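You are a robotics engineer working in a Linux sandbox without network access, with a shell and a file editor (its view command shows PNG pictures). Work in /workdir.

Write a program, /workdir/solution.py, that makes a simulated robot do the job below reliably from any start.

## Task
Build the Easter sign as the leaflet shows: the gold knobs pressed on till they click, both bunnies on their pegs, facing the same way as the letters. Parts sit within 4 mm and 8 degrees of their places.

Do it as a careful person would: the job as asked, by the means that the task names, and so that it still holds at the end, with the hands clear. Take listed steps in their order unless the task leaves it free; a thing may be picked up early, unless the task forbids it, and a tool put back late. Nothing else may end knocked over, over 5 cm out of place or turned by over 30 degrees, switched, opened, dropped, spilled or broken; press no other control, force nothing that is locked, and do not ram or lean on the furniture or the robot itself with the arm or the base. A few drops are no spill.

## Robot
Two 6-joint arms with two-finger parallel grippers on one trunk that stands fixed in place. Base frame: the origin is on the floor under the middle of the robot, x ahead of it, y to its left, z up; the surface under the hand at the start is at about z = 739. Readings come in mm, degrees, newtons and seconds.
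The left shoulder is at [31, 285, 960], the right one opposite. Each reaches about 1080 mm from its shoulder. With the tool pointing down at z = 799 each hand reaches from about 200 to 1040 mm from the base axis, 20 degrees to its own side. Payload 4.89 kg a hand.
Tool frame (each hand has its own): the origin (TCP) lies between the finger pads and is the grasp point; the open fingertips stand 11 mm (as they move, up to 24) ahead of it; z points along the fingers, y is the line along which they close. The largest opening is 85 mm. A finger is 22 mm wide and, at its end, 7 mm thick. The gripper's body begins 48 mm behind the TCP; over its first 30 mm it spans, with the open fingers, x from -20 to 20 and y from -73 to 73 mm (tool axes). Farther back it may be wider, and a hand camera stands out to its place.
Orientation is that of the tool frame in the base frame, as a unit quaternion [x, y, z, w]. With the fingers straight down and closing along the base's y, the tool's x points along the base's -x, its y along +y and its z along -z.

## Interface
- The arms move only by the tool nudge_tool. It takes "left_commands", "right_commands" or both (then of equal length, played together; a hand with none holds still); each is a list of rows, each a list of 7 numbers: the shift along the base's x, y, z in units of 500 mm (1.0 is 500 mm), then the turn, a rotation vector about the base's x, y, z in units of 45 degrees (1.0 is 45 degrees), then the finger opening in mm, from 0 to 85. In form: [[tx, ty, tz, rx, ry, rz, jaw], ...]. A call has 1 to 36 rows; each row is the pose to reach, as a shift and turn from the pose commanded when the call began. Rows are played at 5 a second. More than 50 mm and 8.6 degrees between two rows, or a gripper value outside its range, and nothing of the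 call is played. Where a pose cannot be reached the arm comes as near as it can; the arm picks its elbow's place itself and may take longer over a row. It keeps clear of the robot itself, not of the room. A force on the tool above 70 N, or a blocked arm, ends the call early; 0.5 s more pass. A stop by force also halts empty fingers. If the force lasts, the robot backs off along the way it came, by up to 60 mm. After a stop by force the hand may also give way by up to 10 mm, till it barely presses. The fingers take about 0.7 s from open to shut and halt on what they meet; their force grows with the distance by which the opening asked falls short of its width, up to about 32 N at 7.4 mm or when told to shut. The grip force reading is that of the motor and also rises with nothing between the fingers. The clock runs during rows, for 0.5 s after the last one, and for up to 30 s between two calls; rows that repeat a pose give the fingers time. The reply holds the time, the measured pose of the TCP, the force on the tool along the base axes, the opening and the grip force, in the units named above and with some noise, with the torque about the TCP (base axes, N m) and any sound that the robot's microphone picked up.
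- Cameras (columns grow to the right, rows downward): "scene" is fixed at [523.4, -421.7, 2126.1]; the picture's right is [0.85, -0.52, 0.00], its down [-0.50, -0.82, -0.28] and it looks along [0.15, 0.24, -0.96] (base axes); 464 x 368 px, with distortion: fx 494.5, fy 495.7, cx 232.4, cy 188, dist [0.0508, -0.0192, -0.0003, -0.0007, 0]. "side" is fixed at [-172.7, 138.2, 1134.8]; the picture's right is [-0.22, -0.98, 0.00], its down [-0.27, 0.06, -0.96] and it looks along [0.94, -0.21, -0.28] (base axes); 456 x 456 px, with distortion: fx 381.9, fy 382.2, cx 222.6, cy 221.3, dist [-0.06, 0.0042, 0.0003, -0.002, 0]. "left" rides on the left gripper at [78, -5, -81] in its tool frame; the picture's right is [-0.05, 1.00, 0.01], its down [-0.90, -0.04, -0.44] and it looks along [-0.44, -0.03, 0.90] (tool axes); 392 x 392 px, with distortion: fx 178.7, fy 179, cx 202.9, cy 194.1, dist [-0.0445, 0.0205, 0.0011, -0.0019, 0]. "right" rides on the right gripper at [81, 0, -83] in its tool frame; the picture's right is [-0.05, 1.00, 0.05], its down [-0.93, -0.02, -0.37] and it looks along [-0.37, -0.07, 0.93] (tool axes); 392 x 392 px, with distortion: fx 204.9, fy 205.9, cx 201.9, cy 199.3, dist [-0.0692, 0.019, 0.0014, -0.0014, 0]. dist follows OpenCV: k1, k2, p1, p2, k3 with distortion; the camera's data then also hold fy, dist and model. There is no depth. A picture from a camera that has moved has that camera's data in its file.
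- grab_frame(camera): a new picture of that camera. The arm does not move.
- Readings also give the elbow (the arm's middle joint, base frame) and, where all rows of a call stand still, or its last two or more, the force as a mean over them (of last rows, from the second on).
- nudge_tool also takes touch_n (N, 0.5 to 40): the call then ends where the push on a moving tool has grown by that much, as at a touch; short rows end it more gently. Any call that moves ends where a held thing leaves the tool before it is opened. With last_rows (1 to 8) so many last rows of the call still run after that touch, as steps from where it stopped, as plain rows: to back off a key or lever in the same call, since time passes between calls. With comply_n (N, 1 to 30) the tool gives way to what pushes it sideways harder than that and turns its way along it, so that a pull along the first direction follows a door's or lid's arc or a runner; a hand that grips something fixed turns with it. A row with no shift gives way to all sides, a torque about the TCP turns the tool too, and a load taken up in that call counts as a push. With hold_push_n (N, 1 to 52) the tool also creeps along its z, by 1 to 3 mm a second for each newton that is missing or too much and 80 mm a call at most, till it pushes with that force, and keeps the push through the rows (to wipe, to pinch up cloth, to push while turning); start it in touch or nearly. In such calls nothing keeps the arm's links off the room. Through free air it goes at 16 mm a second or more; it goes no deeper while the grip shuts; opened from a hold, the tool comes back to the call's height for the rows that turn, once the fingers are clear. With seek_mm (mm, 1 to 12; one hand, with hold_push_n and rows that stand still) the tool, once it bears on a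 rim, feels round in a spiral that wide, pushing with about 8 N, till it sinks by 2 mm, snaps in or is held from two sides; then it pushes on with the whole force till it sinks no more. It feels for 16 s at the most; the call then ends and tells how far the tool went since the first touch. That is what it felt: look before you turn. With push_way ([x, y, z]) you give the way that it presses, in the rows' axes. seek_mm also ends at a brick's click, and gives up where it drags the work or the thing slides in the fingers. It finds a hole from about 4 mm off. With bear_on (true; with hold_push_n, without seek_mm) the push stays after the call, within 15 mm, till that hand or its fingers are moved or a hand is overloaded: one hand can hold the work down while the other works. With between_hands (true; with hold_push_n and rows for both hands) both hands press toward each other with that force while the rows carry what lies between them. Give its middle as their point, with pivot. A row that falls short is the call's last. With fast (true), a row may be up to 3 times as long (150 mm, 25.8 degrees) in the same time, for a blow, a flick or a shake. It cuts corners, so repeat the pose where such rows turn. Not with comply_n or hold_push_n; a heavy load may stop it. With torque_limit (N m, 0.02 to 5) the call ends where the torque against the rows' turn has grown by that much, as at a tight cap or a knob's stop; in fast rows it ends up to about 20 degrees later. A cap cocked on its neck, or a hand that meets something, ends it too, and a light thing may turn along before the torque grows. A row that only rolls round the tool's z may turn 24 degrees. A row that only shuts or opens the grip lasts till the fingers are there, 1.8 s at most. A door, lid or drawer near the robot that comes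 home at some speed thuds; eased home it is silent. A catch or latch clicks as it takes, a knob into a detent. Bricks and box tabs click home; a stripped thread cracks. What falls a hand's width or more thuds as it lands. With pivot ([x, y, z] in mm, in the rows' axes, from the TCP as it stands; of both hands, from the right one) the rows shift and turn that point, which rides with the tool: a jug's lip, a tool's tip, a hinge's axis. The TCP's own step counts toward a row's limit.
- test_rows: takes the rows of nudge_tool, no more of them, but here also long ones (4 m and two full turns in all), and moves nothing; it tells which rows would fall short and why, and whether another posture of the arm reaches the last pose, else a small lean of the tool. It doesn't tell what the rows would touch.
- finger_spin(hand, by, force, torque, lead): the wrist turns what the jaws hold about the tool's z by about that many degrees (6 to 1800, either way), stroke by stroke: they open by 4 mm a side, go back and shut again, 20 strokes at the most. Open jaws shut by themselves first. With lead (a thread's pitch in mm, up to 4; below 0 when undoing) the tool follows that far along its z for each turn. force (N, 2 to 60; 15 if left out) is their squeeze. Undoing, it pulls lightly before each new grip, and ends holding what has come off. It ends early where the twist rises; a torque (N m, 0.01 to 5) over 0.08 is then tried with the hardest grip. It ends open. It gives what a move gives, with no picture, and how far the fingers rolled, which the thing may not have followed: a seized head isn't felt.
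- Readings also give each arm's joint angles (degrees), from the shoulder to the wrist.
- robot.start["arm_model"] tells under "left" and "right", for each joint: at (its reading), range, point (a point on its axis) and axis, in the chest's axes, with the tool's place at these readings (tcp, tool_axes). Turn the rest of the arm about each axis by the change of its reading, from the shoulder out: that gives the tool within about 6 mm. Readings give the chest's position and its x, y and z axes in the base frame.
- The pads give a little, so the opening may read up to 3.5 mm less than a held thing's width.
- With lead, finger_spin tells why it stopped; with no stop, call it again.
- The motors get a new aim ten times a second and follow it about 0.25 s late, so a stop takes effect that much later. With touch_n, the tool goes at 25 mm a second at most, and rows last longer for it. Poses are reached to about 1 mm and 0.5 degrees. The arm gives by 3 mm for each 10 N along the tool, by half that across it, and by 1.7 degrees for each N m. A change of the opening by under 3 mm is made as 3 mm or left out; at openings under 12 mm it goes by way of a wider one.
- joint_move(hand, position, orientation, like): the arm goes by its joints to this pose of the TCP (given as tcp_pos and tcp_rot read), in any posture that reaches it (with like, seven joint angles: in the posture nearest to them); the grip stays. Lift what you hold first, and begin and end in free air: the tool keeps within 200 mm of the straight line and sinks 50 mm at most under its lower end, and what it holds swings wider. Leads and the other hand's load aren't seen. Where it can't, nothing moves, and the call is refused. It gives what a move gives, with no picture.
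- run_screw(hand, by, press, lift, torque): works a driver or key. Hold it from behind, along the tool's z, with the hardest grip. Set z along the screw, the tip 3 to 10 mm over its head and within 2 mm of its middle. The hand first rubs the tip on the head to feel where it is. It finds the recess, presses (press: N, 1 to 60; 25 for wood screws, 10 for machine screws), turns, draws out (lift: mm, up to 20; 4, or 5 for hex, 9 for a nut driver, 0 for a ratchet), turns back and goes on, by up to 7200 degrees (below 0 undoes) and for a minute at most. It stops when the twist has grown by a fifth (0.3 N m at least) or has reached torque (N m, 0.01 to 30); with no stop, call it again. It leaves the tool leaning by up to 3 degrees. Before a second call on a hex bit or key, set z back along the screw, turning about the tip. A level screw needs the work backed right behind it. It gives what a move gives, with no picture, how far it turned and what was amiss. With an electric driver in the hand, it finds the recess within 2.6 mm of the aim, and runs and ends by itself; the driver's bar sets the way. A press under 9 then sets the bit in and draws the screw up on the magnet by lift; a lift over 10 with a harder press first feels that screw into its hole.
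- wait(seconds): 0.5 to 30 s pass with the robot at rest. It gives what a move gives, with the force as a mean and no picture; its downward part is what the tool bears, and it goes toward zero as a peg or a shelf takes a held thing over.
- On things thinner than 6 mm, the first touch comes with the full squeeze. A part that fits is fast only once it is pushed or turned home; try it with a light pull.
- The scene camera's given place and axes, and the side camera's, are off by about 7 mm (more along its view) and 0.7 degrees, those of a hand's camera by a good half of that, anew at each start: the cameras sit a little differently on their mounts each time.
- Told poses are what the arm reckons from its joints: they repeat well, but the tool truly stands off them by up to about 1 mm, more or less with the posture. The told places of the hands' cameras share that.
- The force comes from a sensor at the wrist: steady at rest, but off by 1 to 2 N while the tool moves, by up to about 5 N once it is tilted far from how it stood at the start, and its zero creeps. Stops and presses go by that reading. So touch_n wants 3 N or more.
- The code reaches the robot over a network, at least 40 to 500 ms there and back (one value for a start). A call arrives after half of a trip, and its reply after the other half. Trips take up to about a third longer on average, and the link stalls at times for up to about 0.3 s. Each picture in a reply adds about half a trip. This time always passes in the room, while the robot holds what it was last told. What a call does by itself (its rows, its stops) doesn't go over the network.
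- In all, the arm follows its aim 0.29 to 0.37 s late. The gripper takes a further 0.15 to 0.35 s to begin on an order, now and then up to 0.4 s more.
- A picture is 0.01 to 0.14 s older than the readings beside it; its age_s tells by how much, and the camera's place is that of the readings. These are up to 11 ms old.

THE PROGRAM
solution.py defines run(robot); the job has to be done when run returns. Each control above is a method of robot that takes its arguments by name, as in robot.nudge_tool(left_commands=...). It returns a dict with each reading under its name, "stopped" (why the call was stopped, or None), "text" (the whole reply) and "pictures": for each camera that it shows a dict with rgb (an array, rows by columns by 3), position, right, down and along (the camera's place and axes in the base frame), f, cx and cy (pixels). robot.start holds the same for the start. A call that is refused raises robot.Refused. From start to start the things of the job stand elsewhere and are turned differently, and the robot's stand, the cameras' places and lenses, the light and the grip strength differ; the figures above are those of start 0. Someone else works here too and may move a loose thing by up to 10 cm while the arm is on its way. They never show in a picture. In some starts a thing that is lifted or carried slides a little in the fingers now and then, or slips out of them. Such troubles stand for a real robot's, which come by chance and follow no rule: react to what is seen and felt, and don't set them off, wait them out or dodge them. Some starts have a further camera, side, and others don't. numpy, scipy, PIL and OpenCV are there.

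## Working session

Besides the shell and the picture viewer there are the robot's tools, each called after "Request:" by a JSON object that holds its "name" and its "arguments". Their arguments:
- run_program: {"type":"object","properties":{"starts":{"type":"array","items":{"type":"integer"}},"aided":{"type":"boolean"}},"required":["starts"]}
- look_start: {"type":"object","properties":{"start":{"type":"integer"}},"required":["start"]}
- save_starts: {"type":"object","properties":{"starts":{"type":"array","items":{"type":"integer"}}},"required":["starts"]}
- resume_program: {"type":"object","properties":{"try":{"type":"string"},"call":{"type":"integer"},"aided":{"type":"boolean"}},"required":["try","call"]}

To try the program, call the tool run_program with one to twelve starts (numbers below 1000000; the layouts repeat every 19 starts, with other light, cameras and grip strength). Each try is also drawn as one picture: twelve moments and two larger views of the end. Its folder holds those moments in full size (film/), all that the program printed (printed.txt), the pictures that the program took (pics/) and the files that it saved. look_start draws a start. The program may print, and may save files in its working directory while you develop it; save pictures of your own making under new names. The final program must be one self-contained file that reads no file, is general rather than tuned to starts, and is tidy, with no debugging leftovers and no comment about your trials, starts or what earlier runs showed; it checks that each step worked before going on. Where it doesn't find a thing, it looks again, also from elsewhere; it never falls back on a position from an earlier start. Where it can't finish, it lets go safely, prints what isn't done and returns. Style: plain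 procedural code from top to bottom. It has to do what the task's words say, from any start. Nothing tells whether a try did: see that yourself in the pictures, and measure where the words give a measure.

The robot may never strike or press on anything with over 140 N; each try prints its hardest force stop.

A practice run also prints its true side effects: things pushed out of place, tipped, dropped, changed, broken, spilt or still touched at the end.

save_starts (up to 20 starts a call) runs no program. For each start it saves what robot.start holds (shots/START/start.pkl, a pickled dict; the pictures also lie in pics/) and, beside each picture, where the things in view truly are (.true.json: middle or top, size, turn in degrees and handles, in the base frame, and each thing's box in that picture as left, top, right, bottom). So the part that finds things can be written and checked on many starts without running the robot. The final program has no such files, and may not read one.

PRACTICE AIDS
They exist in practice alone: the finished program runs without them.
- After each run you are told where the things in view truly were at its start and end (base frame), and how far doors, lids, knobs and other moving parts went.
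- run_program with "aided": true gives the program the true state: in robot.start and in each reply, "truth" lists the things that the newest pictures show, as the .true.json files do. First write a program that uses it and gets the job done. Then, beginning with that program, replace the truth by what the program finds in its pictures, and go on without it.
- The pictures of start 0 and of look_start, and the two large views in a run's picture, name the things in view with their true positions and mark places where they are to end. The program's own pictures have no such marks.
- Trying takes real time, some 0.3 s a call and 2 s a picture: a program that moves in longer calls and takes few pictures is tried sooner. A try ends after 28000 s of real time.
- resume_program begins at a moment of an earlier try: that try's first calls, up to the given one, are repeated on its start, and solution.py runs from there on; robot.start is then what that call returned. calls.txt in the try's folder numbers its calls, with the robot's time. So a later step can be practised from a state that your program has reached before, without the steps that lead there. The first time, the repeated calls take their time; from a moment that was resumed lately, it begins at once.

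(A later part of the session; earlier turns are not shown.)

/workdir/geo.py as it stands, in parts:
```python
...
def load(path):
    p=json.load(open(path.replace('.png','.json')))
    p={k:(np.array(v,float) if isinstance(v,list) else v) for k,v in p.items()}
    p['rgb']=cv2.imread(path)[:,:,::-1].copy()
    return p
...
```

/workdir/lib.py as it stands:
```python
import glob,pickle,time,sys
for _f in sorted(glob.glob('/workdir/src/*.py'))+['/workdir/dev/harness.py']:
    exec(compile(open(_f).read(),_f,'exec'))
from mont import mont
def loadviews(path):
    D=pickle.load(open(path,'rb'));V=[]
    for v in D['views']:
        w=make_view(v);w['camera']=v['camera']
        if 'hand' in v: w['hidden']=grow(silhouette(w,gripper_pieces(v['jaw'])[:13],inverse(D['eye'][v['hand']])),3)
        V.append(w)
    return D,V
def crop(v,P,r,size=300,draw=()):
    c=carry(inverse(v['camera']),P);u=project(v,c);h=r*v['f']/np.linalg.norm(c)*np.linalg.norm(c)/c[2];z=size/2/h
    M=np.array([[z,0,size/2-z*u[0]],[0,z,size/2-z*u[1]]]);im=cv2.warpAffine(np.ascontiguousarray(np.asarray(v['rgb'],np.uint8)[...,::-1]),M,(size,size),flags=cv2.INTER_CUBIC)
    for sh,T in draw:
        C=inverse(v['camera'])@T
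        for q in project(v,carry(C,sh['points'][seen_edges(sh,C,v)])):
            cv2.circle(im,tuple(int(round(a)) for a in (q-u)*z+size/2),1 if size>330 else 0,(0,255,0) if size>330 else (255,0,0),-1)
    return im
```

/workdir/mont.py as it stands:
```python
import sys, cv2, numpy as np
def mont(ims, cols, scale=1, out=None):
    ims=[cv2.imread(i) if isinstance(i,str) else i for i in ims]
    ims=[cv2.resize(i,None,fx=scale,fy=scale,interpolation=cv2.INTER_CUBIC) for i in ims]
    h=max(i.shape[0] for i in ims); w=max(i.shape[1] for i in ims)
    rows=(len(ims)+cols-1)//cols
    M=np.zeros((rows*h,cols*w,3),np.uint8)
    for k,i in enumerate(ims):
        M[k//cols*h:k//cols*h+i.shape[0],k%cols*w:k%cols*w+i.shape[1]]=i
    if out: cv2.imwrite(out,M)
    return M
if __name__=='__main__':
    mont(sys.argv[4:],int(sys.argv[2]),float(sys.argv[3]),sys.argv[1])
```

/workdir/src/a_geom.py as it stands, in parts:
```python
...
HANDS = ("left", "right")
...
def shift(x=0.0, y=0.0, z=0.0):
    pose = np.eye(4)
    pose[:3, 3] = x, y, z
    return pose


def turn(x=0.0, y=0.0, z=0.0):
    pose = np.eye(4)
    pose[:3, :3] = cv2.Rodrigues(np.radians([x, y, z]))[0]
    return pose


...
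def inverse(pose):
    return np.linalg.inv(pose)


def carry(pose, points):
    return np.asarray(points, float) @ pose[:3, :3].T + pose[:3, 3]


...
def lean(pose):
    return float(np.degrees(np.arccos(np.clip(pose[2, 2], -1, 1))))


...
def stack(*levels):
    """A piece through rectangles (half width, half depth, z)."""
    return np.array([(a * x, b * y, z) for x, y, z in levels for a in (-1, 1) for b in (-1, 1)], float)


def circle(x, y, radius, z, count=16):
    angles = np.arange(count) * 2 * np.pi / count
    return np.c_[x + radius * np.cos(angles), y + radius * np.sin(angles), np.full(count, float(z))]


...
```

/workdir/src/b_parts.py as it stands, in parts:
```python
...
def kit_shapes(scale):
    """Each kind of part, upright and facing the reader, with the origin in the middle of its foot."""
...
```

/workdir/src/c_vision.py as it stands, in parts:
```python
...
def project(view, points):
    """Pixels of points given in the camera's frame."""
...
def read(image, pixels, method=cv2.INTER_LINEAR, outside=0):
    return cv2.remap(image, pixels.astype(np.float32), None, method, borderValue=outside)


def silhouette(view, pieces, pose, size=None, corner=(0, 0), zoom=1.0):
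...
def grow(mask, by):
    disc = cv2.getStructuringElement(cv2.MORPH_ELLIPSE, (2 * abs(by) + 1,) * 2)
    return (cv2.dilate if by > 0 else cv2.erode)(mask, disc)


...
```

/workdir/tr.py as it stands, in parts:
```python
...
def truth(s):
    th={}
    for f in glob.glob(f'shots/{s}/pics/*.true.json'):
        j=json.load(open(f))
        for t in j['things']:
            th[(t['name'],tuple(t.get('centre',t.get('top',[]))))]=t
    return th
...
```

Request:
{"name": "run_program", "arguments": {"starts": [0,1,2,4,5,7,8,9,15,18], "aided": true}}

```text
start 0: the program ran to its end; ended at 122 s after 63 calls; force stops 0; side effects: none; picture: runs/009_start0/film.png
truly, at the start (base frame, mm): fence post middle [626.0, 306.0, 787.0], turned -61.0 degrees; fence post middle [576.0, 272.0, 787.0], turned 124.0 degrees; fence rail middle [682.0, -74.0, 761.0], turned 128.0 degrees; fence picket middle [676.0, 244.0, 801.0], turned -56.0 degrees; fence picket middle [641.0, 220.0, 801.0], turned -56.0 degrees; fence picket middle [607.0, 197.0, 801.0], turned -56.0 degrees; fence picket middle [572.0, 173.0, 801.0], turned -56.0 degrees; fence picket middle [537.0, 150.0, 801.0], turned -56.0 degrees; pink letter middle [1066.0, -254.0, 767.0], turned -64.0 degrees; yellow letter middle [800.0, -268.0, 775.0], turned 131.0 degrees; green letter middle [1037.0, -156.0, 767.0], turned -36.0 degrees; blue letter middle [1061.0, -200.0, 767.0], turned 117.0 degrees; purple letter middle [872.0, -356.0, 775.0], turned 66.0 degrees; orange letter middle [839.0, -250.0, 775.0], turned 125.0 degrees; black bunny middle [484.0, 219.0, 774.0], turned 147.0 degrees; beige bunny middle [695.0, -222.0, 774.0], turned 163.0 degrees
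truly, at the end (base frame, mm): fence post middle [626.0, 306.0, 787.0], turned -61.0 degrees; fence post middle [576.0, 272.0, 787.0], turned 124.0 degrees; fence rail middle [682.0, -74.0, 761.0], turned 128.0 degrees; fence picket middle [676.0, 244.0, 801.0], turned -56.0 degrees; fence picket middle [641.0, 220.0, 801.0], turned -56.0 degrees; fence picket middle [607.0, 197.0, 801.0], turned -56.0 degrees; fence picket middle [572.0, 173.0, 801.0], turned -56.0 degrees; fence picket middle [537.0, 150.0, 801.0], turned -56.0 degrees; pink letter middle [1066.0, -254.0, 767.0], turned -64.0 degrees; yellow letter middle [800.0, -268.0, 775.0], turned 131.0 degrees; green letter middle [1037.0, -156.0, 767.0], turned -36.0 degrees; blue letter middle [1061.0, -200.0, 767.0], turned 117.0 degrees; purple letter middle [872.0, -356.0, 775.0], turned 66.0 degrees; orange letter middle [839.0, -250.0, 775.0], turned 125.0 degrees; black bunny middle [484.0, 219.0, 774.0], turned 147.0 degrees; beige bunny middle [695.0, -222.0, 774.0], turned 163.0 degrees
left [773.29   4.37 770.21   0.06  -0.01 -55.93] [-4.09 -0.64  4.67  0.09  0.16 -0.18] 0.9346275750471962
right [773.83   4.53 771.06   0.07  -0.   -55.83] [-3.84  2.83 10.47 -0.31  0.18 -0.29] 0.9301479060098022

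start 1: the program ran to its end; ended at 101 s after 55 calls; force stops 0; side effects: none; picture: runs/009_start1/film.png
truly, at the start (base frame, mm): fence post middle [716.0, 417.0, 798.0], turned 102.0 degrees; fence post middle [654.0, 404.0, 798.0], turned -169.0 degrees; fence rail middle [624.0, 56.0, 771.0], turned 106.0 degrees; fence picket middle [740.0, 337.0, 813.0], turned -78.0 degrees; fence picket middle [697.0, 328.0, 813.0], turned -78.0 degrees; fence picket middle [654.0, 319.0, 813.0], turned -78.0 degrees; fence picket middle [611.0, 310.0, 813.0], turned -78.0 degrees; fence picket middle [568.0, 302.0, 813.0], turned -78.0 degrees; pink letter middle [648.0, -314.0, 786.0], turned -61.0 degrees; yellow letter middle [873.0, -201.0, 786.0], turned 100.0 degrees; green letter middle [902.0, -148.0, 778.0], turned 152.0 degrees; blue letter middle [788.0, -264.0, 786.0], turned -80.0 degrees; purple letter middle [653.0, -225.0, 786.0], turned 21.0 degrees; orange letter middle [944.0, -222.0, 754.0], turned -78.0 degrees; black bunny middle [578.0, 418.0, 785.0], turned 119.0 degrees; beige bunny middle [581.0, -91.0, 785.0], turned 6.0 degrees
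truly, at the end (base frame, mm): fence post middle [716.0, 417.0, 798.0], turned 102.0 degrees; fence post middle [654.0, 404.0, 798.0], turned -169.0 degrees; fence rail middle [624.0, 56.0, 771.0], turned 106.0 degrees; fence picket middle [740.0, 337.0, 813.0], turned -78.0 degrees; fence picket middle [697.0, 328.0, 813.0], turned -78.0 degrees; fence picket middle [654.0, 319.0, 813.0], turned -78.0 degrees; fence picket middle [611.0, 310.0, 813.0], turned -78.0 degrees; fence picket middle [568.0, 302.0, 813.0], turned -78.0 degrees; pink letter middle [648.0, -314.0, 786.0], turned -61.0 degrees; yellow letter middle [873.0, -201.0, 786.0], turned 100.0 degrees; green letter middle [902.0, -148.0, 778.0], turned 152.0 degrees; blue letter middle [788.0, -264.0, 786.0], turned -80.0 degrees; purple letter middle [653.0, -225.0, 786.0], turned 21.0 degrees; orange letter middle [944.0, -222.0, 754.0], turned -78.0 degrees; black bunny middle [578.0, 418.0, 785.0], turned 119.0 degrees; beige bunny middle [581.0, -91.0, 785.0], turned 6.0 degrees
left [739.09  69.28 780.4    0.06   0.03 -77.86] [-2.09  2.86  2.03  0.06  0.06  0.07] 0.9751691604561107
right [738.19  69.21 781.12   0.09  -0.01 -78.24] [ 1.37 -0.27  4.25 -0.1   0.1  -0.33] 0.9706139329744032

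start 2: the program ran to its end; ended at 108 s after 67 calls; force stops 0; side effects: none; picture: runs/009_start2/film.png
truly, at the start (base frame, mm): fence post middle [800.0, 460.0, 794.0], turned 91.0 degrees; fence post middle [739.0, 455.0, 794.0], turned 96.0 degrees; fence rail middle [668.0, 126.0, 768.0], turned 102.0 degrees; fence picket middle [815.0, 381.0, 809.0], turned -84.0 degrees; fence picket middle [772.0, 377.0, 809.0], turned -84.0 degrees; fence picket middle [730.0, 373.0, 809.0], turned -84.0 degrees; fence picket middle [688.0, 369.0, 809.0], turned -84.0 degrees; fence picket middle [645.0, 365.0, 809.0], turned -84.0 degrees; pink letter middle [939.0, -204.0, 775.0], turned 134.0 degrees; yellow letter middle [692.0, -173.0, 782.0], turned 139.0 degrees; green letter middle [931.0, -153.0, 775.0], turned -58.0 degrees; blue letter middle [676.0, -235.0, 782.0], turned 98.0 degrees; purple letter middle [861.0, -124.0, 782.0], turned -84.0 degrees; orange letter middle [776.0, -247.0, 782.0], turned -8.0 degrees; black bunny middle [569.0, 380.0, 781.0], turned -47.0 degrees; beige bunny middle [697.0, -298.0, 776.0], turned 4.0 degrees
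truly, at the end (base frame, mm): fence post middle [800.0, 460.0, 794.0], turned 91.0 degrees; fence post middle [739.0, 455.0, 794.0], turned 96.0 degrees; fence rail middle [668.0, 126.0, 768.0], turned 102.0 degrees; fence picket middle [815.0, 381.0, 809.0], turned -84.0 degrees; fence picket middle [772.0, 377.0, 809.0], turned -84.0 degrees; fence picket middle [730.0, 373.0, 809.0], turned -84.0 degrees; fence picket middle [688.0, 369.0, 809.0], turned -84.0 degrees; fence picket middle [645.0, 365.0, 809.0], turned -84.0 degrees; pink letter middle [939.0, -204.0, 775.0], turned 134.0 degrees; yellow letter middle [692.0, -173.0, 782.0], turned 139.0 degrees; green letter middle [931.0, -153.0, 775.0], turned -58.0 degrees; blue letter middle [676.0, -235.0, 782.0], turned 98.0 degrees; purple letter middle [861.0, -124.0, 782.0], turned -84.0 degrees; orange letter middle [776.0, -247.0, 782.0], turned -8.0 degrees; black bunny middle [569.0, 380.0, 781.0], turned -47.0 degrees; beige bunny middle [697.0, -298.0, 776.0], turned 4.0 degrees
left [785.06 120.78 776.97  -0.04  -0.05 -84.47] [-0.   -0.61  5.45 -0.11 -0.01  0.16] 0.9450661337110965
right [784.83 121.06 775.95  -0.08  -0.1  -84.6 ] [ 4.67 -3.46  5.98  0.19 -0.15  0.23] 0.9464711113966771

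start 4: the program ran to its end; ended at 105 s after 67 calls; force stops 0; side effects: none; picture: runs/009_start4/film.png
truly, at the start (base frame, mm): fence post middle [640.0, 356.0, 799.0], turned 94.0 degrees; fence post middle [572.0, 381.0, 799.0], turned -167.0 degrees; fence rail middle [492.0, 14.0, 772.0], turned -84.0 degrees; fence picket middle [652.0, 274.0, 814.0], turned -86.0 degrees; fence picket middle [609.0, 271.0, 814.0], turned -86.0 degrees; fence picket middle [566.0, 269.0, 814.0], turned -86.0 degrees; fence picket middle [522.0, 266.0, 814.0], turned -86.0 degrees; fence picket middle [479.0, 263.0, 814.0], turned -86.0 degrees; pink letter middle [751.0, -230.0, 779.0], turned 130.0 degrees; yellow letter middle [569.0, -373.0, 787.0], turned -81.0 degrees; green letter middle [495.0, -246.0, 787.0], turned -43.0 degrees; blue letter middle [684.0, -242.0, 787.0], turned 94.0 degrees; purple letter middle [717.0, -367.0, 787.0], turned -119.0 degrees; orange letter middle [776.0, -260.0, 765.0], turned 39.0 degrees; black bunny middle [391.0, 239.0, 786.0], turned -179.0 degrees; beige bunny middle [390.0, 14.0, 786.0], turned -81.0 degrees
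truly, at the end (base frame, mm): fence post middle [640.0, 356.0, 799.0], turned 94.0 degrees; fence post middle [572.0, 381.0, 799.0], turned -167.0 degrees; fence rail middle [492.0, 14.0, 772.0], turned -84.0 degrees; fence picket middle [652.0, 274.0, 814.0], turned -86.0 degrees; fence picket middle [609.0, 271.0, 814.0], turned -86.0 degrees; fence picket middle [566.0, 269.0, 814.0], turned -86.0 degrees; fence picket middle [522.0, 266.0, 814.0], turned -86.0 degrees; fence picket middle [479.0, 263.0, 814.0], turned -86.0 degrees; pink letter middle [751.0, -230.0, 779.0], turned 130.0 degrees; yellow letter middle [569.0, -373.0, 787.0], turned -81.0 degrees; green letter middle [495.0, -246.0, 787.0], turned -43.0 degrees; blue letter middle [684.0, -242.0, 787.0], turned 94.0 degrees; purple letter middle [717.0, -367.0, 787.0], turned -119.0 degrees; orange letter middle [776.0, -260.0, 765.0], turned 39.0 degrees; black bunny middle [391.0, 239.0, 786.0], turned -179.0 degrees; beige bunny middle [390.0, 14.0, 786.0], turned -81.0 degrees
left [613.91   9.85 781.17  -0.03   0.02 -86.15] [-3.12  2.62 -2.37  0.28  0.13 -0.3 ] 0.9688119058896253
right [614.17  10.07 781.62   0.04  -0.01 -86.24] [ 3.21  2.93 -5.12  0.37 -0.05 -0.08] 0.9661279258319861

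start 5: the program ran to its end; ended at 105 s after 57 calls; force stops 0; side effects: none; picture: runs/009_start5/film.png
truly, at the start (base frame, mm): fence post middle [748.0, 214.0, 785.0], turned 92.0 degrees; fence post middle [683.0, 218.0, 785.0], turned -99.0 degrees; fence rail middle [533.0, -117.0, 754.0], turned 80.0 degrees; fence picket middle [750.0, 129.0, 800.0], turned -94.0 degrees; fence picket middle [705.0, 132.0, 800.0], turned -94.0 degrees; fence picket middle [660.0, 134.0, 800.0], turned -94.0 degrees; fence picket middle [616.0, 137.0, 800.0], turned -94.0 degrees; fence picket middle [557.0, 131.0, 800.0], turned -105.0 degrees; pink letter middle [640.0, -399.0, 772.0], turned -95.0 degrees; yellow letter middle [810.0, -435.0, 740.0], turned 110.0 degrees; green letter middle [787.0, -406.0, 750.0], turned 170.0 degrees; blue letter middle [778.0, -501.0, 764.0], turned 106.0 degrees; purple letter middle [483.0, -497.0, 772.0], turned 48.0 degrees; orange letter middle [502.0, -441.0, 772.0], turned 131.0 degrees; black bunny middle [438.0, -424.0, 771.0], turned 101.0 degrees; beige bunny middle [474.0, 119.0, 771.0], turned 35.0 degrees
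truly, at the end (base frame, mm): fence post middle [748.0, 214.0, 785.0], turned 92.0 degrees; fence post middle [683.0, 218.0, 785.0], turned -99.0 degrees; fence rail middle [533.0, -117.0, 754.0], turned 80.0 degrees; fence picket middle [750.0, 129.0, 800.0], turned -94.0 degrees; fence picket middle [705.0, 132.0, 800.0], turned -94.0 degrees; fence picket middle [660.0, 134.0, 800.0], turned -94.0 degrees; fence picket middle [616.0, 137.0, 800.0], turned -94.0 degrees; fence picket middle [557.0, 131.0, 800.0], turned -105.0 degrees; pink letter middle [640.0, -399.0, 772.0], turned -95.0 degrees; yellow letter middle [810.0, -435.0, 740.0], turned 110.0 degrees; green letter middle [787.0, -406.0, 750.0], turned 170.0 degrees; blue letter middle [778.0, -501.0, 764.0], turned 106.0 degrees; purple letter middle [483.0, -497.0, 772.0], turned 48.0 degrees; orange letter middle [502.0, -441.0, 772.0], turned 131.0 degrees; black bunny middle [438.0, -424.0, 771.0], turned 101.0 degrees; beige bunny middle [474.0, 119.0, 771.0], turned 35.0 degrees
left [ 676.03 -136.11  767.46    0.13    0.    -93.52] [-1.68 -2.14  1.9   0.04  0.2   0.13] 0.992265179502158
right [ 676.38 -135.92  767.42    0.06    0.02  -93.58] [-0.48  6.95  2.13  0.14  0.44  0.32] 0.9999386840946494

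start 7: the program ran to its end; ended at 120 s after 64 calls; force stops 0; side effects: none; picture: runs/009_start7/film.png
truly, at the start (base frame, mm): fence post middle [707.0, 357.0, 790.0], turned 95.0 degrees; fence post middle [644.0, 352.0, 790.0], turned -170.0 degrees; fence rail middle [566.0, -15.0, 763.0], turned 101.0 degrees; fence picket middle [721.0, 276.0, 805.0], turned -85.0 degrees; fence picket middle [678.0, 272.0, 805.0], turned -85.0 degrees; fence picket middle [634.0, 268.0, 805.0], turned -85.0 degrees; fence picket middle [590.0, 265.0, 805.0], turned -85.0 degrees; fence picket middle [547.0, 261.0, 805.0], turned -85.0 degrees; pink letter middle [563.0, -304.0, 777.0], turned 10.0 degrees; yellow letter middle [768.0, -321.0, 777.0], turned -84.0 degrees; green letter middle [575.0, -377.0, 777.0], turned -18.0 degrees; blue letter middle [976.0, -323.0, 770.0], turned 121.0 degrees; purple letter middle [845.0, -303.0, 756.0], turned -178.0 degrees; orange letter middle [689.0, -250.0, 777.0], turned 95.0 degrees; black bunny middle [492.0, 357.0, 776.0], turned 127.0 degrees; beige bunny middle [482.0, -161.0, 776.0], turned -159.0 degrees
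truly, at the end (base frame, mm): fence post middle [707.0, 357.0, 790.0], turned 95.0 degrees; fence post middle [644.0, 352.0, 790.0], turned -170.0 degrees; fence rail middle [566.0, -15.0, 763.0], turned 101.0 degrees; fence picket middle [721.0, 276.0, 805.0], turned -85.0 degrees; fence picket middle [678.0, 272.0, 805.0], turned -85.0 degrees; fence picket middle [634.0, 268.0, 805.0], turned -85.0 degrees; fence picket middle [590.0, 265.0, 805.0], turned -85.0 degrees; fence picket middle [547.0, 261.0, 805.0], turned -85.0 degrees; pink letter middle [563.0, -304.0, 777.0], turned 10.0 degrees; yellow letter middle [768.0, -321.0, 777.0], turned -84.0 degrees; green letter middle [575.0, -377.0, 777.0], turned -18.0 degrees; blue letter middle [976.0, -323.0, 770.0], turned 121.0 degrees; purple letter middle [845.0, -303.0, 756.0], turned -178.0 degrees; orange letter middle [689.0, -250.0, 777.0], turned 95.0 degrees; black bunny middle [492.0, 357.0, 776.0], turned 127.0 degrees; beige bunny middle [482.0, -161.0, 776.0], turned -159.0 degrees
left [688.44   9.27 773.59   0.26  -0.01 -85.63] [-0.81  0.39 -2.33  0.22 -0.03 -0.05] 0.9771024668727682
right [687.04   9.14 772.64   0.08   0.05 -85.38] [ 1.21  0.03  0.1   0.12 -0.21  0.18] 0.9691021718610568

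start 8: the program ran to its end; ended at 114 s after 70 calls; force stops 0; side effects: none; picture: runs/009_start8/film.png
truly, at the start (base frame, mm): fence post middle [732.0, 153.0, 786.0], turned 82.0 degrees; fence post middle [670.0, 161.0, 786.0], turned -103.0 degrees; fence rail middle [527.0, -181.0, 760.0], turned 84.0 degrees; fence picket middle [728.0, 72.0, 801.0], turned -98.0 degrees; fence picket middle [685.0, 78.0, 801.0], turned -98.0 degrees; fence picket middle [643.0, 84.0, 801.0], turned -98.0 degrees; fence picket middle [600.0, 89.0, 801.0], turned -98.0 degrees; fence picket middle [558.0, 95.0, 801.0], turned -98.0 degrees; pink letter middle [732.0, -493.0, 743.0], turned -71.0 degrees; yellow letter middle [463.0, -423.0, 774.0], turned 86.0 degrees; green letter middle [646.0, -508.0, 774.0], turned -100.0 degrees; blue letter middle [701.0, -565.0, 767.0], turned 122.0 degrees; purple letter middle [713.0, -459.0, 767.0], turned 102.0 degrees; orange letter middle [459.0, -480.0, 774.0], turned 83.0 degrees; black bunny middle [717.0, 236.0, 766.0], turned 131.0 degrees; beige bunny middle [471.0, -91.0, 773.0], turned -8.0 degrees
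truly, at the end (base frame, mm): fence post middle [732.0, 153.0, 786.0], turned 82.0 degrees; fence post middle [670.0, 161.0, 786.0], turned -103.0 degrees; fence rail middle [527.0, -181.0, 760.0], turned 84.0 degrees; fence picket middle [728.0, 72.0, 801.0], turned -98.0 degrees; fence picket middle [685.0, 78.0, 801.0], turned -98.0 degrees; fence picket middle [643.0, 84.0, 801.0], turned -98.0 degrees; fence picket middle [600.0, 89.0, 801.0], turned -98.0 degrees; fence picket middle [558.0, 95.0, 801.0], turned -98.0 degrees; pink letter middle [732.0, -493.0, 743.0], turned -71.0 degrees; yellow letter middle [463.0, -423.0, 774.0], turned 86.0 degrees; green letter middle [646.0, -508.0, 774.0], turned -100.0 degrees; blue letter middle [701.0, -565.0, 767.0], turned 122.0 degrees; purple letter middle [713.0, -459.0, 767.0], turned 102.0 degrees; orange letter middle [459.0, -480.0, 774.0], turned 83.0 degrees; black bunny middle [717.0, 236.0, 766.0], turned 131.0 degrees; beige bunny middle [471.0, -91.0, 773.0], turned -8.0 degrees
left [ 638.75 -175.74  768.71   -0.08   -0.1   -97.68] [-0.26 -3.92  1.72 -0.3   0.17 -0.1 ] 0.951901433927751
right [ 638.57 -176.18  769.57    0.05   -0.03  -97.99] [ 1.5   0.69  0.03  0.46  0.21 -0.02] 0.9530594125906994

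start 9: the program ran to its end; ended at 101 s after 55 calls; force stops 0; side effects: none; picture: runs/009_start9/film.png
truly, at the start (base frame, mm): fence post middle [706.0, 379.0, 794.0], turned 100.0 degrees; fence post middle [646.0, 368.0, 794.0], turned -75.0 degrees; fence rail middle [602.0, 8.0, 768.0], turned 95.0 degrees; fence picket middle [733.0, 302.0, 808.0], turned -80.0 degrees; fence picket middle [686.0, 294.0, 808.0], turned -80.0 degrees; fence picket middle [644.0, 286.0, 808.0], turned -80.0 degrees; fence picket middle [602.0, 279.0, 808.0], turned -80.0 degrees; fence picket middle [561.0, 271.0, 808.0], turned -80.0 degrees; pink letter middle [655.0, -330.0, 782.0], turned 8.0 degrees; yellow letter middle [846.0, -316.0, 782.0], turned 42.0 degrees; green letter middle [740.0, -329.0, 782.0], turned -131.0 degrees; blue letter middle [640.0, -280.0, 782.0], turned 0.0 degrees; purple letter middle [828.0, -268.0, 782.0], turned -79.0 degrees; orange letter middle [897.0, -228.0, 751.0], turned 92.0 degrees; black bunny middle [558.0, -177.0, 780.0], turned 128.0 degrees; beige bunny middle [507.0, 233.0, 780.0], turned -75.0 degrees
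truly, at the end (base frame, mm): fence post middle [706.0, 379.0, 794.0], turned 100.0 degrees; fence post middle [646.0, 368.0, 794.0], turned -75.0 degrees; fence rail middle [602.0, 8.0, 768.0], turned 95.0 degrees; fence picket middle [733.0, 302.0, 808.0], turned -80.0 degrees; fence picket middle [686.0, 294.0, 808.0], turned -80.0 degrees; fence picket middle [644.0, 286.0, 808.0], turned -80.0 degrees; fence picket middle [602.0, 279.0, 808.0], turned -80.0 degrees; fence picket middle [561.0, 271.0, 808.0], turned -80.0 degrees; pink letter middle [655.0, -330.0, 782.0], turned 8.0 degrees; yellow letter middle [846.0, -316.0, 782.0], turned 42.0 degrees; green letter middle [740.0, -329.0, 782.0], turned -131.0 degrees; blue letter middle [640.0, -280.0, 782.0], turned 0.0 degrees; purple letter middle [828.0, -268.0, 782.0], turned -79.0 degrees; orange letter middle [897.0, -228.0, 751.0], turned 92.0 degrees; black bunny middle [558.0, -177.0, 780.0], turned 128.0 degrees; beige bunny middle [507.0, 233.0, 780.0], turned -75.0 degrees
left [719.26  41.84 776.39   0.11  -0.01 -79.61] [-4.3   1.91 -6.74 -0.19  0.07 -0.05] 0.9417318784563414
right [719.01  41.32 776.65   0.02  -0.05 -79.93] [ 1.4   2.24 -1.01 -0.07 -0.46  0.54] 0.9361893286797112

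start 15: the program ran to its end; ended at 108 s after 67 calls; force stops 0; side effects: none; picture: runs/009_start15/film.png
truly, at the start (base frame, mm): fence post middle [825.0, 311.0, 794.0], turned 100.0 degrees; fence post middle [765.0, 305.0, 794.0], turned 1.0 degrees; fence rail middle [711.0, -60.0, 768.0], turned 97.0 degrees; fence picket middle [840.0, 233.0, 808.0], turned -84.0 degrees; fence picket middle [799.0, 229.0, 808.0], turned -84.0 degrees; fence picket middle [757.0, 224.0, 808.0], turned -84.0 degrees; fence picket middle [715.0, 220.0, 808.0], turned -84.0 degrees; fence picket middle [673.0, 215.0, 808.0], turned -84.0 degrees; pink letter middle [1007.0, -265.0, 751.0], turned -92.0 degrees; yellow letter middle [981.0, -361.0, 774.0], turned 166.0 degrees; green letter middle [891.0, -263.0, 782.0], turned 96.0 degrees; blue letter middle [856.0, -396.0, 782.0], turned 16.0 degrees; purple letter middle [969.0, -293.0, 751.0], turned -104.0 degrees; orange letter middle [713.0, -388.0, 782.0], turned 47.0 degrees; black bunny middle [626.0, 81.0, 780.0], turned 34.0 degrees; beige bunny middle [621.0, -89.0, 780.0], turned 93.0 degrees
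truly, at the end (base frame, mm): fence post middle [825.0, 311.0, 794.0], turned 100.0 degrees; fence post middle [765.0, 305.0, 794.0], turned 1.0 degrees; fence rail middle [711.0, -60.0, 768.0], turned 97.0 degrees; fence picket middle [840.0, 233.0, 808.0], turned -84.0 degrees; fence picket middle [799.0, 229.0, 808.0], turned -84.0 degrees; fence picket middle [757.0, 224.0, 808.0], turned -84.0 degrees; fence picket middle [715.0, 220.0, 808.0], turned -84.0 degrees; fence picket middle [673.0, 215.0, 808.0], turned -84.0 degrees; pink letter middle [1007.0, -265.0, 751.0], turned -92.0 degrees; yellow letter middle [981.0, -361.0, 774.0], turned 166.0 degrees; green letter middle [891.0, -263.0, 782.0], turned 96.0 degrees; blue letter middle [856.0, -396.0, 782.0], turned 16.0 degrees; purple letter middle [969.0, -293.0, 751.0], turned -104.0 degrees; orange letter middle [713.0, -388.0, 782.0], turned 47.0 degrees; black bunny middle [626.0, 81.0, 780.0], turned 34.0 degrees; beige bunny middle [621.0, -89.0, 780.0], turned 93.0 degrees
left [814.02 -23.29 777.44   0.12  -0.11 -83.93] [ -2.1    4.38 -11.2   -0.17  -0.02  -0.02] 0.9327979605215934
right [814.36 -22.96 776.72   0.11  -0.05 -83.92] [-0.27 -2.03  2.81  0.34  0.1  -0.19] 0.9307500551096402

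start 18: the program ran to its end; ended at 143 s after 74 calls; force stops 0; side effects: none; picture: runs/009_start18/film.png
truly, at the start (base frame, mm): fence post middle [722.0, 433.0, 783.0], turned 104.0 degrees; fence post middle [659.0, 417.0, 783.0], turned 104.0 degrees; fence rail middle [641.0, 65.0, 756.0], turned 107.0 degrees; fence picket middle [749.0, 352.0, 799.0], turned -76.0 degrees; fence picket middle [705.0, 341.0, 799.0], turned -76.0 degrees; fence picket middle [662.0, 331.0, 799.0], turned -76.0 degrees; fence picket middle [618.0, 320.0, 799.0], turned -76.0 degrees; fence picket middle [575.0, 309.0, 799.0], turned -76.0 degrees; pink letter middle [709.0, -260.0, 771.0], turned 84.0 degrees; yellow letter middle [747.0, -280.0, 771.0], turned 104.0 degrees; green letter middle [920.0, -224.0, 771.0], turned -90.0 degrees; blue letter middle [946.0, -118.0, 738.0], turned -60.0 degrees; purple letter middle [665.0, -213.0, 771.0], turned -62.0 degrees; orange letter middle [943.0, -185.0, 763.0], turned -165.0 degrees; black bunny middle [508.0, 192.0, 769.0], turned 15.0 degrees; beige bunny middle [618.0, -51.0, 769.0], turned 118.0 degrees
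truly, at the end (base frame, mm): fence post middle [722.0, 433.0, 783.0], turned 104.0 degrees; fence post middle [659.0, 417.0, 783.0], turned 104.0 degrees; fence rail middle [641.0, 65.0, 756.0], turned 107.0 degrees; fence picket middle [749.0, 352.0, 799.0], turned -76.0 degrees; fence picket middle [705.0, 341.0, 799.0], turned -76.0 degrees; fence picket middle [662.0, 331.0, 799.0], turned -76.0 degrees; fence picket middle [618.0, 320.0, 799.0], turned -76.0 degrees; fence picket middle [575.0, 309.0, 799.0], turned -76.0 degrees; pink letter middle [709.0, -260.0, 771.0], turned 84.0 degrees; yellow letter middle [747.0, -280.0, 771.0], turned 104.0 degrees; green letter middle [920.0, -224.0, 771.0], turned -90.0 degrees; blue letter middle [946.0, -118.0, 738.0], turned -60.0 degrees; purple letter middle [665.0, -213.0, 771.0], turned -62.0 degrees; orange letter middle [943.0, -185.0, 763.0], turned -165.0 degrees; black bunny middle [508.0, 192.0, 769.0], turned 15.0 degrees; beige bunny middle [618.0, -51.0, 769.0], turned 118.0 degrees
left [757.47  77.61 766.59   0.12   0.04 -76.28] [-1.27  1.8   1.38 -0.03 -0.08  0.  ] 0.9975479853667101
right [756.79  76.57 764.56  -0.1   -0.   -76.23] [-0.61  1.65  4.64 -0.07 -0.22 -0.03] 0.9947818092605581
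```

```bash
cd /workdir && cat > t6.py <<'EOF'
from lib import *
ims=[]
for s in(0,1,2,4,5,7,8,9,15,18):
    D=pickle.load(open(f'runs/009_start{s}/views.pkl','rb'));V=[v for v in D['views'] if v['tag']=='survey']
    print(s,len(V),[int(180-lean(v['tool'])) for v in V])
    for h,P in(('right',(270,100,0)),('left',(-250,-150,0))):
        v=min([v for v in V if v['hand']==h],key=lambda v:np.linalg.norm(project(v,carry(inverse(v['camera']),P))-(196,150)));ims.append(np.asarray(v['rgb'])[299::-1,::-1,::-1].copy())
mont(ims,4,1,'v/a.png')
EOF
python3 t6.py
```

```text
0 16 [0, 0, 0, 12, 35, 24, 12, 0, 0, 0, 0, 0, 0, 0, 0, 0]
1 16 [0, 0, 0, 0, 11, 12, 0, 0, 0, 0, 0, 0, 0, 0, 0, 0]
2 16 [0, 0, 0, 0, 12, 11, 0, 12, 0, 0, 0, 0, 0, 0, 0, 0]
4 16 [0, 0, 0, 0, 0, 0, 0, 0, 0, 0, 0, 0, 0, 0, 0, 0]
5 16 [0, 0, 0, 0, 0, 0, 0, 0, 0, 0, 0, 0, 0, 0, 0, 0]
7 16 [0, 0, 0, 0, 0, 0, 0, 0, 0, 0, 0, 0, 0, 0, 0, 0]
8 16 [0, 0, 0, 0, 0, 0, 0, 0, 0, 0, 0, 0, 0, 0, 0, 0]
9 16 [0, 0, 0, 0, 11, 11, 0, 0, 0, 0, 0, 0, 0, 0, 0, 0]
15 16 [0, 0, 0, 0, 12, 11, 0, 0, 0, 0, 0, 0, 12, 11, 0, 0]
18 16 [0, 0, 0, 0, 12, 11, 0, 0, 0, 0, 0, 0, 0, 0, 0, 0]
```

View /workdir/v/a.png

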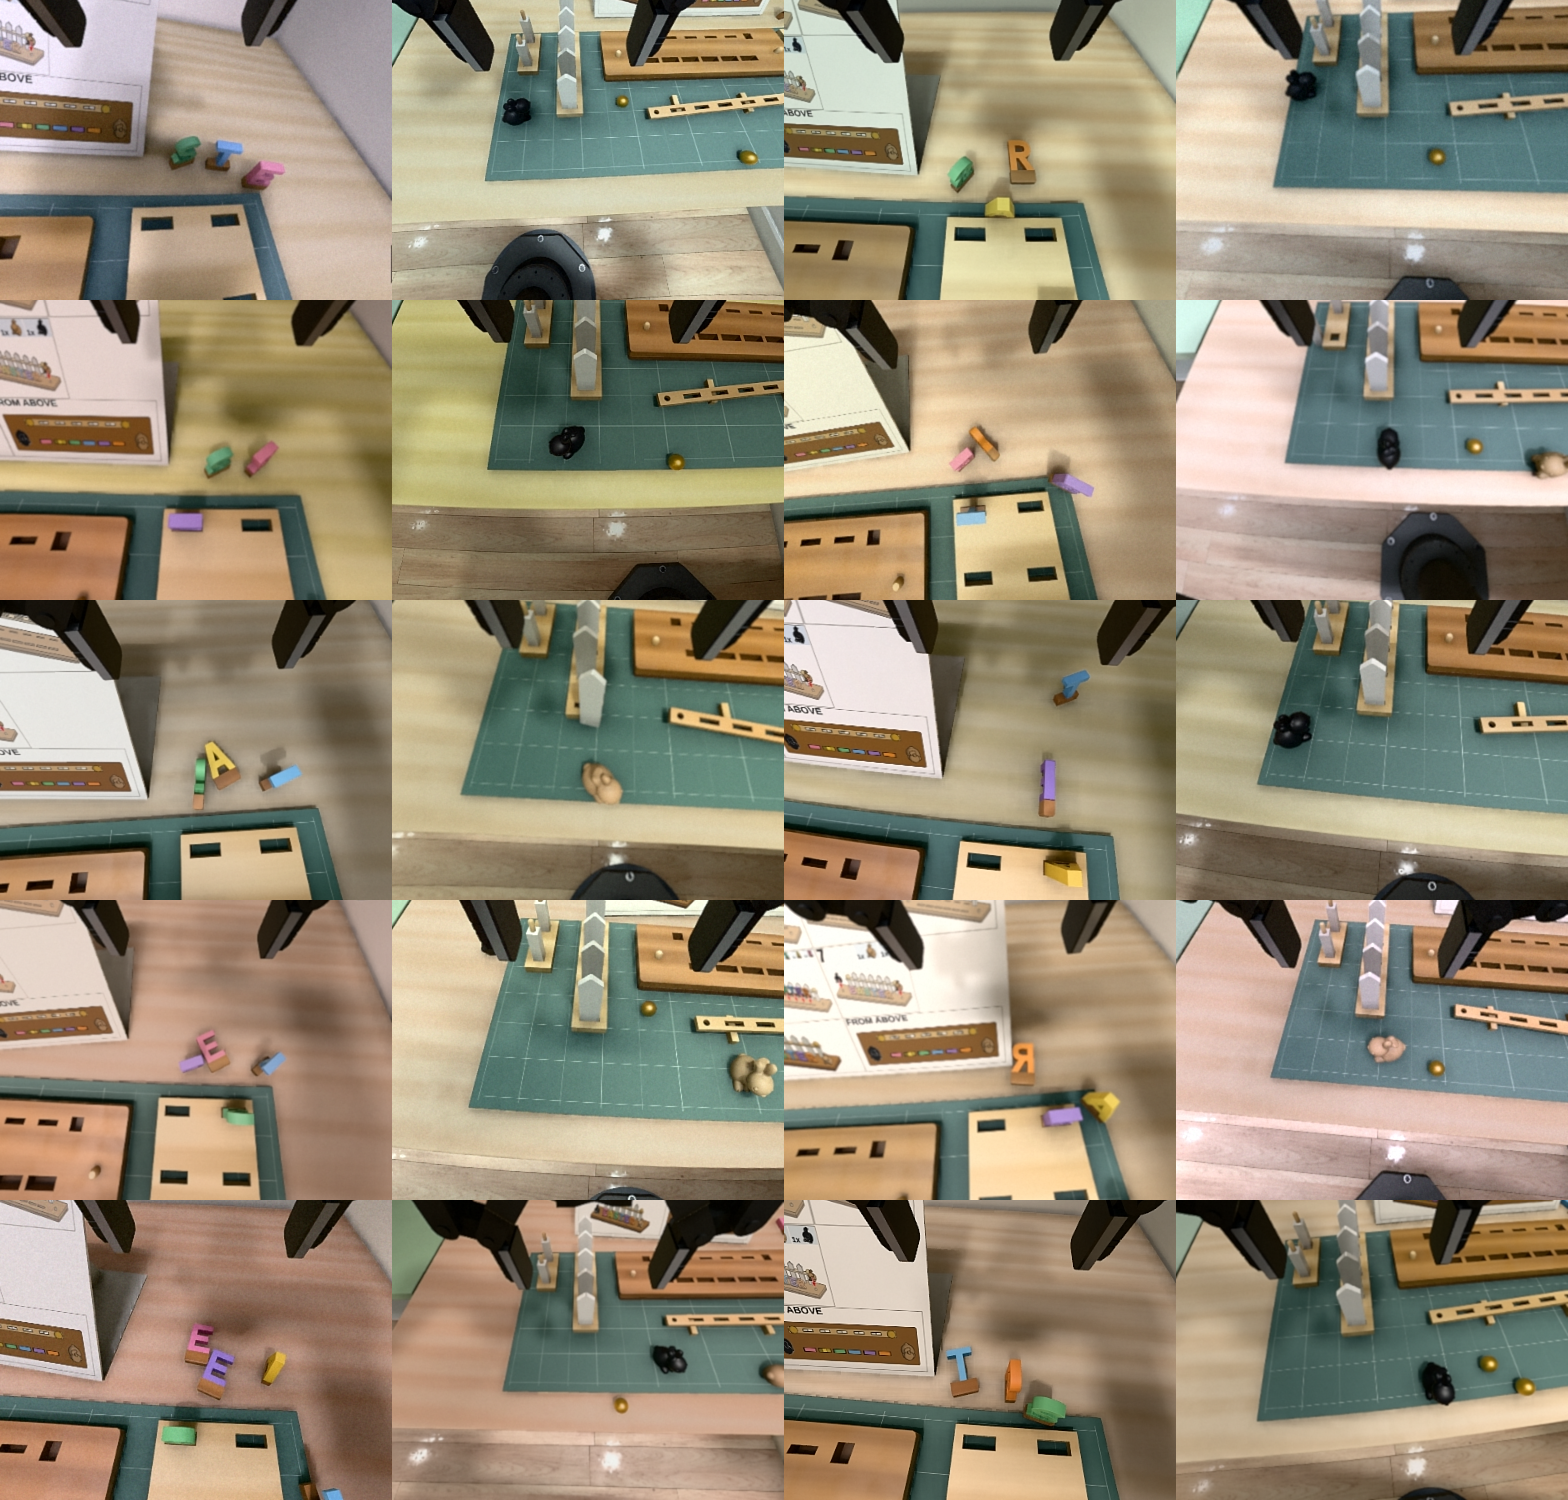

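```bash
cd /workdir && cat >> lib.py <<'EOF'
KIND=dict(pink='E',yellow='A',green='S',blue='T',purple='E',orange='R',black='bunny',beige='bunny',post='post',rail='rail',picket='picket')
def trueposes(D,s,K):
    from tr import truth
    out=[]
    for t in (truth(s).values() if isinstance(s,int) else s):
        n=[k for k in KIND if k in t['name']][0];h='left' if t['centre'][1]>inverse(D['mount']['left'])[1,3] else 'right'
        T=D['mount'][h]@shift(*t['centre'])@turn(z=t['yaw']-90*(KIND[n]=='bunny'))@shift(*-K[KIND[n]]['middle'])
        out.append((n,T,t['tilt']))
    return out
EOF
cat > t6.py <<'EOF'
from lib import *
def lc(rgb):
    l=np.log(np.asarray(rgb,float)+12);return np.stack([l[...,0]-l[...,1],l[...,2]-l[...,1],l.mean(-1)],-1)
def at(v,P):
    u=project(v,carry(inverse(v['camera']),P))[None];ok=read(v['hidden'],u,0,1)[0]==0;return read(v['smooth'],u)[0][ok]
g=lambda xs,ys,z:np.array([(x,y,z) for x in xs for y in ys])
R={};ALL=[]
for s in(0,1,2,4,5,7,8,9,15,18):
    D,V=loadviews(f'runs/009_start{s}/views.pkl');K=kit_shapes(D['scale']);TP=trueposes(D,s,K)
    for h in HANDS:
        W=[v for v in V if v['hand']==h];ref={}
        for n,P in(('mat',g(range(-340,341,20),range(-220,-150,10),-26)),('base',g(range(-170,171,10),(0,10,-45),0)),('leaf',np.vstack([g(range(-180,171,10),[115+k*.54],-34+k*.84) for k in range(20,200,20)]))):
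            m=np.array([np.median(lc(c),0) for c in (at(v,P) for v in W) if len(c)>20]);ref[n]=np.median(m,0);ref[n+'sd']=m.std(0)
        if s<3: print(s,h,{k:v.round(2).tolist() for k,v in ref.items()})
        ref['mix']=(ref['mat']+ref['base'])/2
        for n,T,tilt in TP:
            if tilt>8: continue
            sh=K[KIND[n]];px=[]
            for v in W:
                C=inverse(v['camera'])@T;m=grow(silhouette(v,[p for k,p in enumerate(sh['pieces']) if k not in sh['trim']],C),-1)&(1-v['hidden']);px.append(v['smooth'][m>0])
            px=np.vstack(px)
            if len(px)>300:
                c=lc(px);R.setdefault(n,[]).append([np.median(c,0)-ref[k] for k in('mat','base','leaf','mix')]+[np.median(c,0),1.48*np.median(abs(c-np.median(c,0)),0)])
        R.setdefault('MIX',[]).append([ref['mix']]*6)
for n,r in R.items():
    r=np.array(r);print(n,len(r),'mix mean',r[:,3].mean(0),'sd mat',r[:,0].std(0),'base',r[:,1].std(0),'leaf',r[:,2].std(0),'mix',r[:,3].std(0),'raw',r[:,4].std(0),'within',r[:,5].mean(0))
EOF
python3 t6.py
```

```text
0 left {'mat': [-0.28, -0.03, 4.93], 'matsd': [0.0, 0.0, 0.06], 'base': [0.19, -0.36, 5.05], 'basesd': [0.02, 0.06, 0.1], 'leaf': [-0.03, -0.05, 5.23], 'leafsd': [0.02, 0.04, 0.23]}
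0 right {'mat': [-0.19, 0.11, 5.02], 'matsd': [0.02, 0.0, 0.16], 'base': [0.24, -0.31, 5.06], 'basesd': [0.01, 0.03, 0.08], 'leaf': [0.05, 0.0, 5.31], 'leafsd': [0.02, 0.04, 0.2]}
1 left {'mat': [-0.31, 0.02, 4.75], 'matsd': [0.01, 0.0, 0.06], 'base': [0.22, -0.35, 4.74], 'basesd': [0.01, 0.05, 0.09], 'leaf': [-0.02, 0.0, 5.11], 'leafsd': [0.01, 0.01, 0.17]}
1 right {'mat': [-0.31, -0.03, 4.88], 'matsd': [0.01, 0.0, 0.06], 'base': [0.17, -0.43, 4.85], 'basesd': [0.01, 0.04, 0.09], 'leaf': [-0.04, -0.08, 5.15], 'leafsd': [0.03, 0.01, 0.18]}
2 left {'mat': [-0.29, -0.11, 4.57], 'matsd': [0.01, 0.0, 0.06], 'base': [0.32, -0.55, 4.69], 'basesd': [0.02, 0.07, 0.12], 'leaf': [0.02, -0.11, 5.15], 'leafsd': [0.01, 0.01, 0.18]}
2 right {'mat': [-0.22, -0.02, 4.75], 'matsd': [0.0, 0.0, 0.05], 'base': [0.39, -0.48, 4.82], 'basesd': [0.01, 0.05, 0.09], 'leaf': [0.09, -0.04, 5.25], 'leafsd': [0.05, 0.06, 0.24]}
post 38 mix mean [0.04 0.1  0.04] sd mat [0.04 0.09 0.42] base [0.04 0.12 0.44] leaf [0.03 0.1  0.43] mix [0.03 0.1  0.43] raw [0.05 0.12 0.44] within [0.04 0.07 0.2 ]
rail 20 mix mean [ 0.13 -0.03  0.3 ] sd mat [0.04 0.03 0.07] base [0.02 0.05 0.09] leaf [0.02 0.03 0.13] mix [0.02 0.02 0.07] raw [0.04 0.06 0.11] within [0.04 0.07 0.23]
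picket 88 mix mean [0.02 0.14 0.18] sd mat [0.03 0.03 0.08] base [0.04 0.06 0.1 ] leaf [0.02 0.03 0.12] mix [0.02 0.04 0.08] raw [0.04 0.05 0.12] within [0.04 0.05 0.17]
pink 11 mix mean [ 0.48  0.37 -0.11] sd mat [0.09 0.05 0.17] base [0.05 0.06 0.12] leaf [0.07 0.05 0.16] mix [0.06 0.05 0.14] raw [0.09 0.06 0.18] within [0.13 0.06 0.42]
yellow 12 mix mean [ 0.14 -0.7  -0.21] sd mat [0.06 0.15 0.15] base [0.04 0.14 0.18] leaf [0.05 0.16 0.17] mix [0.04 0.14 0.17] raw [0.06 0.17 0.17] within [0.03 0.25 0.35]
green 14 mix mean [-0.41 -0.14 -0.14] sd mat [0.04 0.04 0.12] base [0.08 0.08 0.12] leaf [0.05 0.05 0.12] mix [0.05 0.05 0.11] raw [0.04 0.06 0.11] within [0.1  0.09 0.37]
blue 10 mix mean [-0.31  0.39  0.08] sd mat [0.04 0.03 0.11] base [0.09 0.07 0.11] leaf [0.05 0.03 0.08] mix [0.06 0.05 0.1 ] raw [0.07 0.05 0.09] within [0.07 0.04 0.3 ]
orange 11 mix mean [ 0.43 -0.68 -0.31] sd mat [0.07 0.24 0.15] base [0.05 0.2  0.2 ] leaf [0.05 0.25 0.23] mix [0.05 0.22 0.17] raw [0.06 0.27 0.23] within [0.06 0.35 0.4 ]
black 16 mix mean [-0.08  0.14 -1.49] sd mat [0.08 0.1  0.34] base [0.09 0.15 0.38] leaf [0.08 0.1  0.36] mix [0.08 0.12 0.36] raw [0.09 0.12 0.37] within [0.12 0.11 0.48]
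beige 16 mix mean [ 0.16 -0.09 -0.15] sd mat [0.05 0.06 0.16] base [0.02 0.05 0.18] leaf [0.03 0.06 0.16] mix [0.02 0.04 0.16] raw [0.05 0.08 0.18] within [0.03 0.12 0.47]
MIX 20 mix mean [ 0.02 -0.22  4.89] sd mat [0.04 0.06 0.11] base [0.04 0.06 0.11] leaf [0.04 0.06 0.11] mix [0.04 0.06 0.11] raw [0.04 0.06 0.11] within [ 0.02 -0.22  4.89]
purple 10 mix mean [ 0.19  0.6  -0.11] sd mat [0.06 0.04 0.12] base [0.04 0.09 0.1 ] leaf [0.05 0.04 0.16] mix [0.04 0.06 0.11] raw [0.06 0.06 0.15] within [0.07 0.08 0.42]
```

```bash
cd /workdir && cat > t6.py <<'EOF'
from lib import *
D,V=loadviews('runs/009_start1/views.pkl');s=.972
X,Y=np.meshgrid(np.arange(-640,700,1.),np.arange(480,-380,-1.));acc=[]
for v in V:
    u=project(v,carry(inverse(v['camera']),np.dstack([X*s,Y*s,0*X-20])));im=read(v['smooth'],u);im[read(v['hidden'],u,0,1)>0]=np.nan;acc.append(im.astype('f2'))
im=np.vstack([np.nan_to_num(np.nanmedian(np.array([a[k:k+100] for a in acc],'f4'),0)) for k in range(0,860,100)]).astype('u1')[...,::-1].copy()
for x in range(-600,700,50):
    for y in range(-350,480,50): cv2.circle(im,(x+640,480-y),2 if x%100==0 and y%100==0 else 1,(0,0,255) if x*y==0 else (255,0,0),-1)
cv2.imwrite('v/a.png',im)
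EOF
python3 t6.py 2>/dev/null
```

```text
(no output)
```

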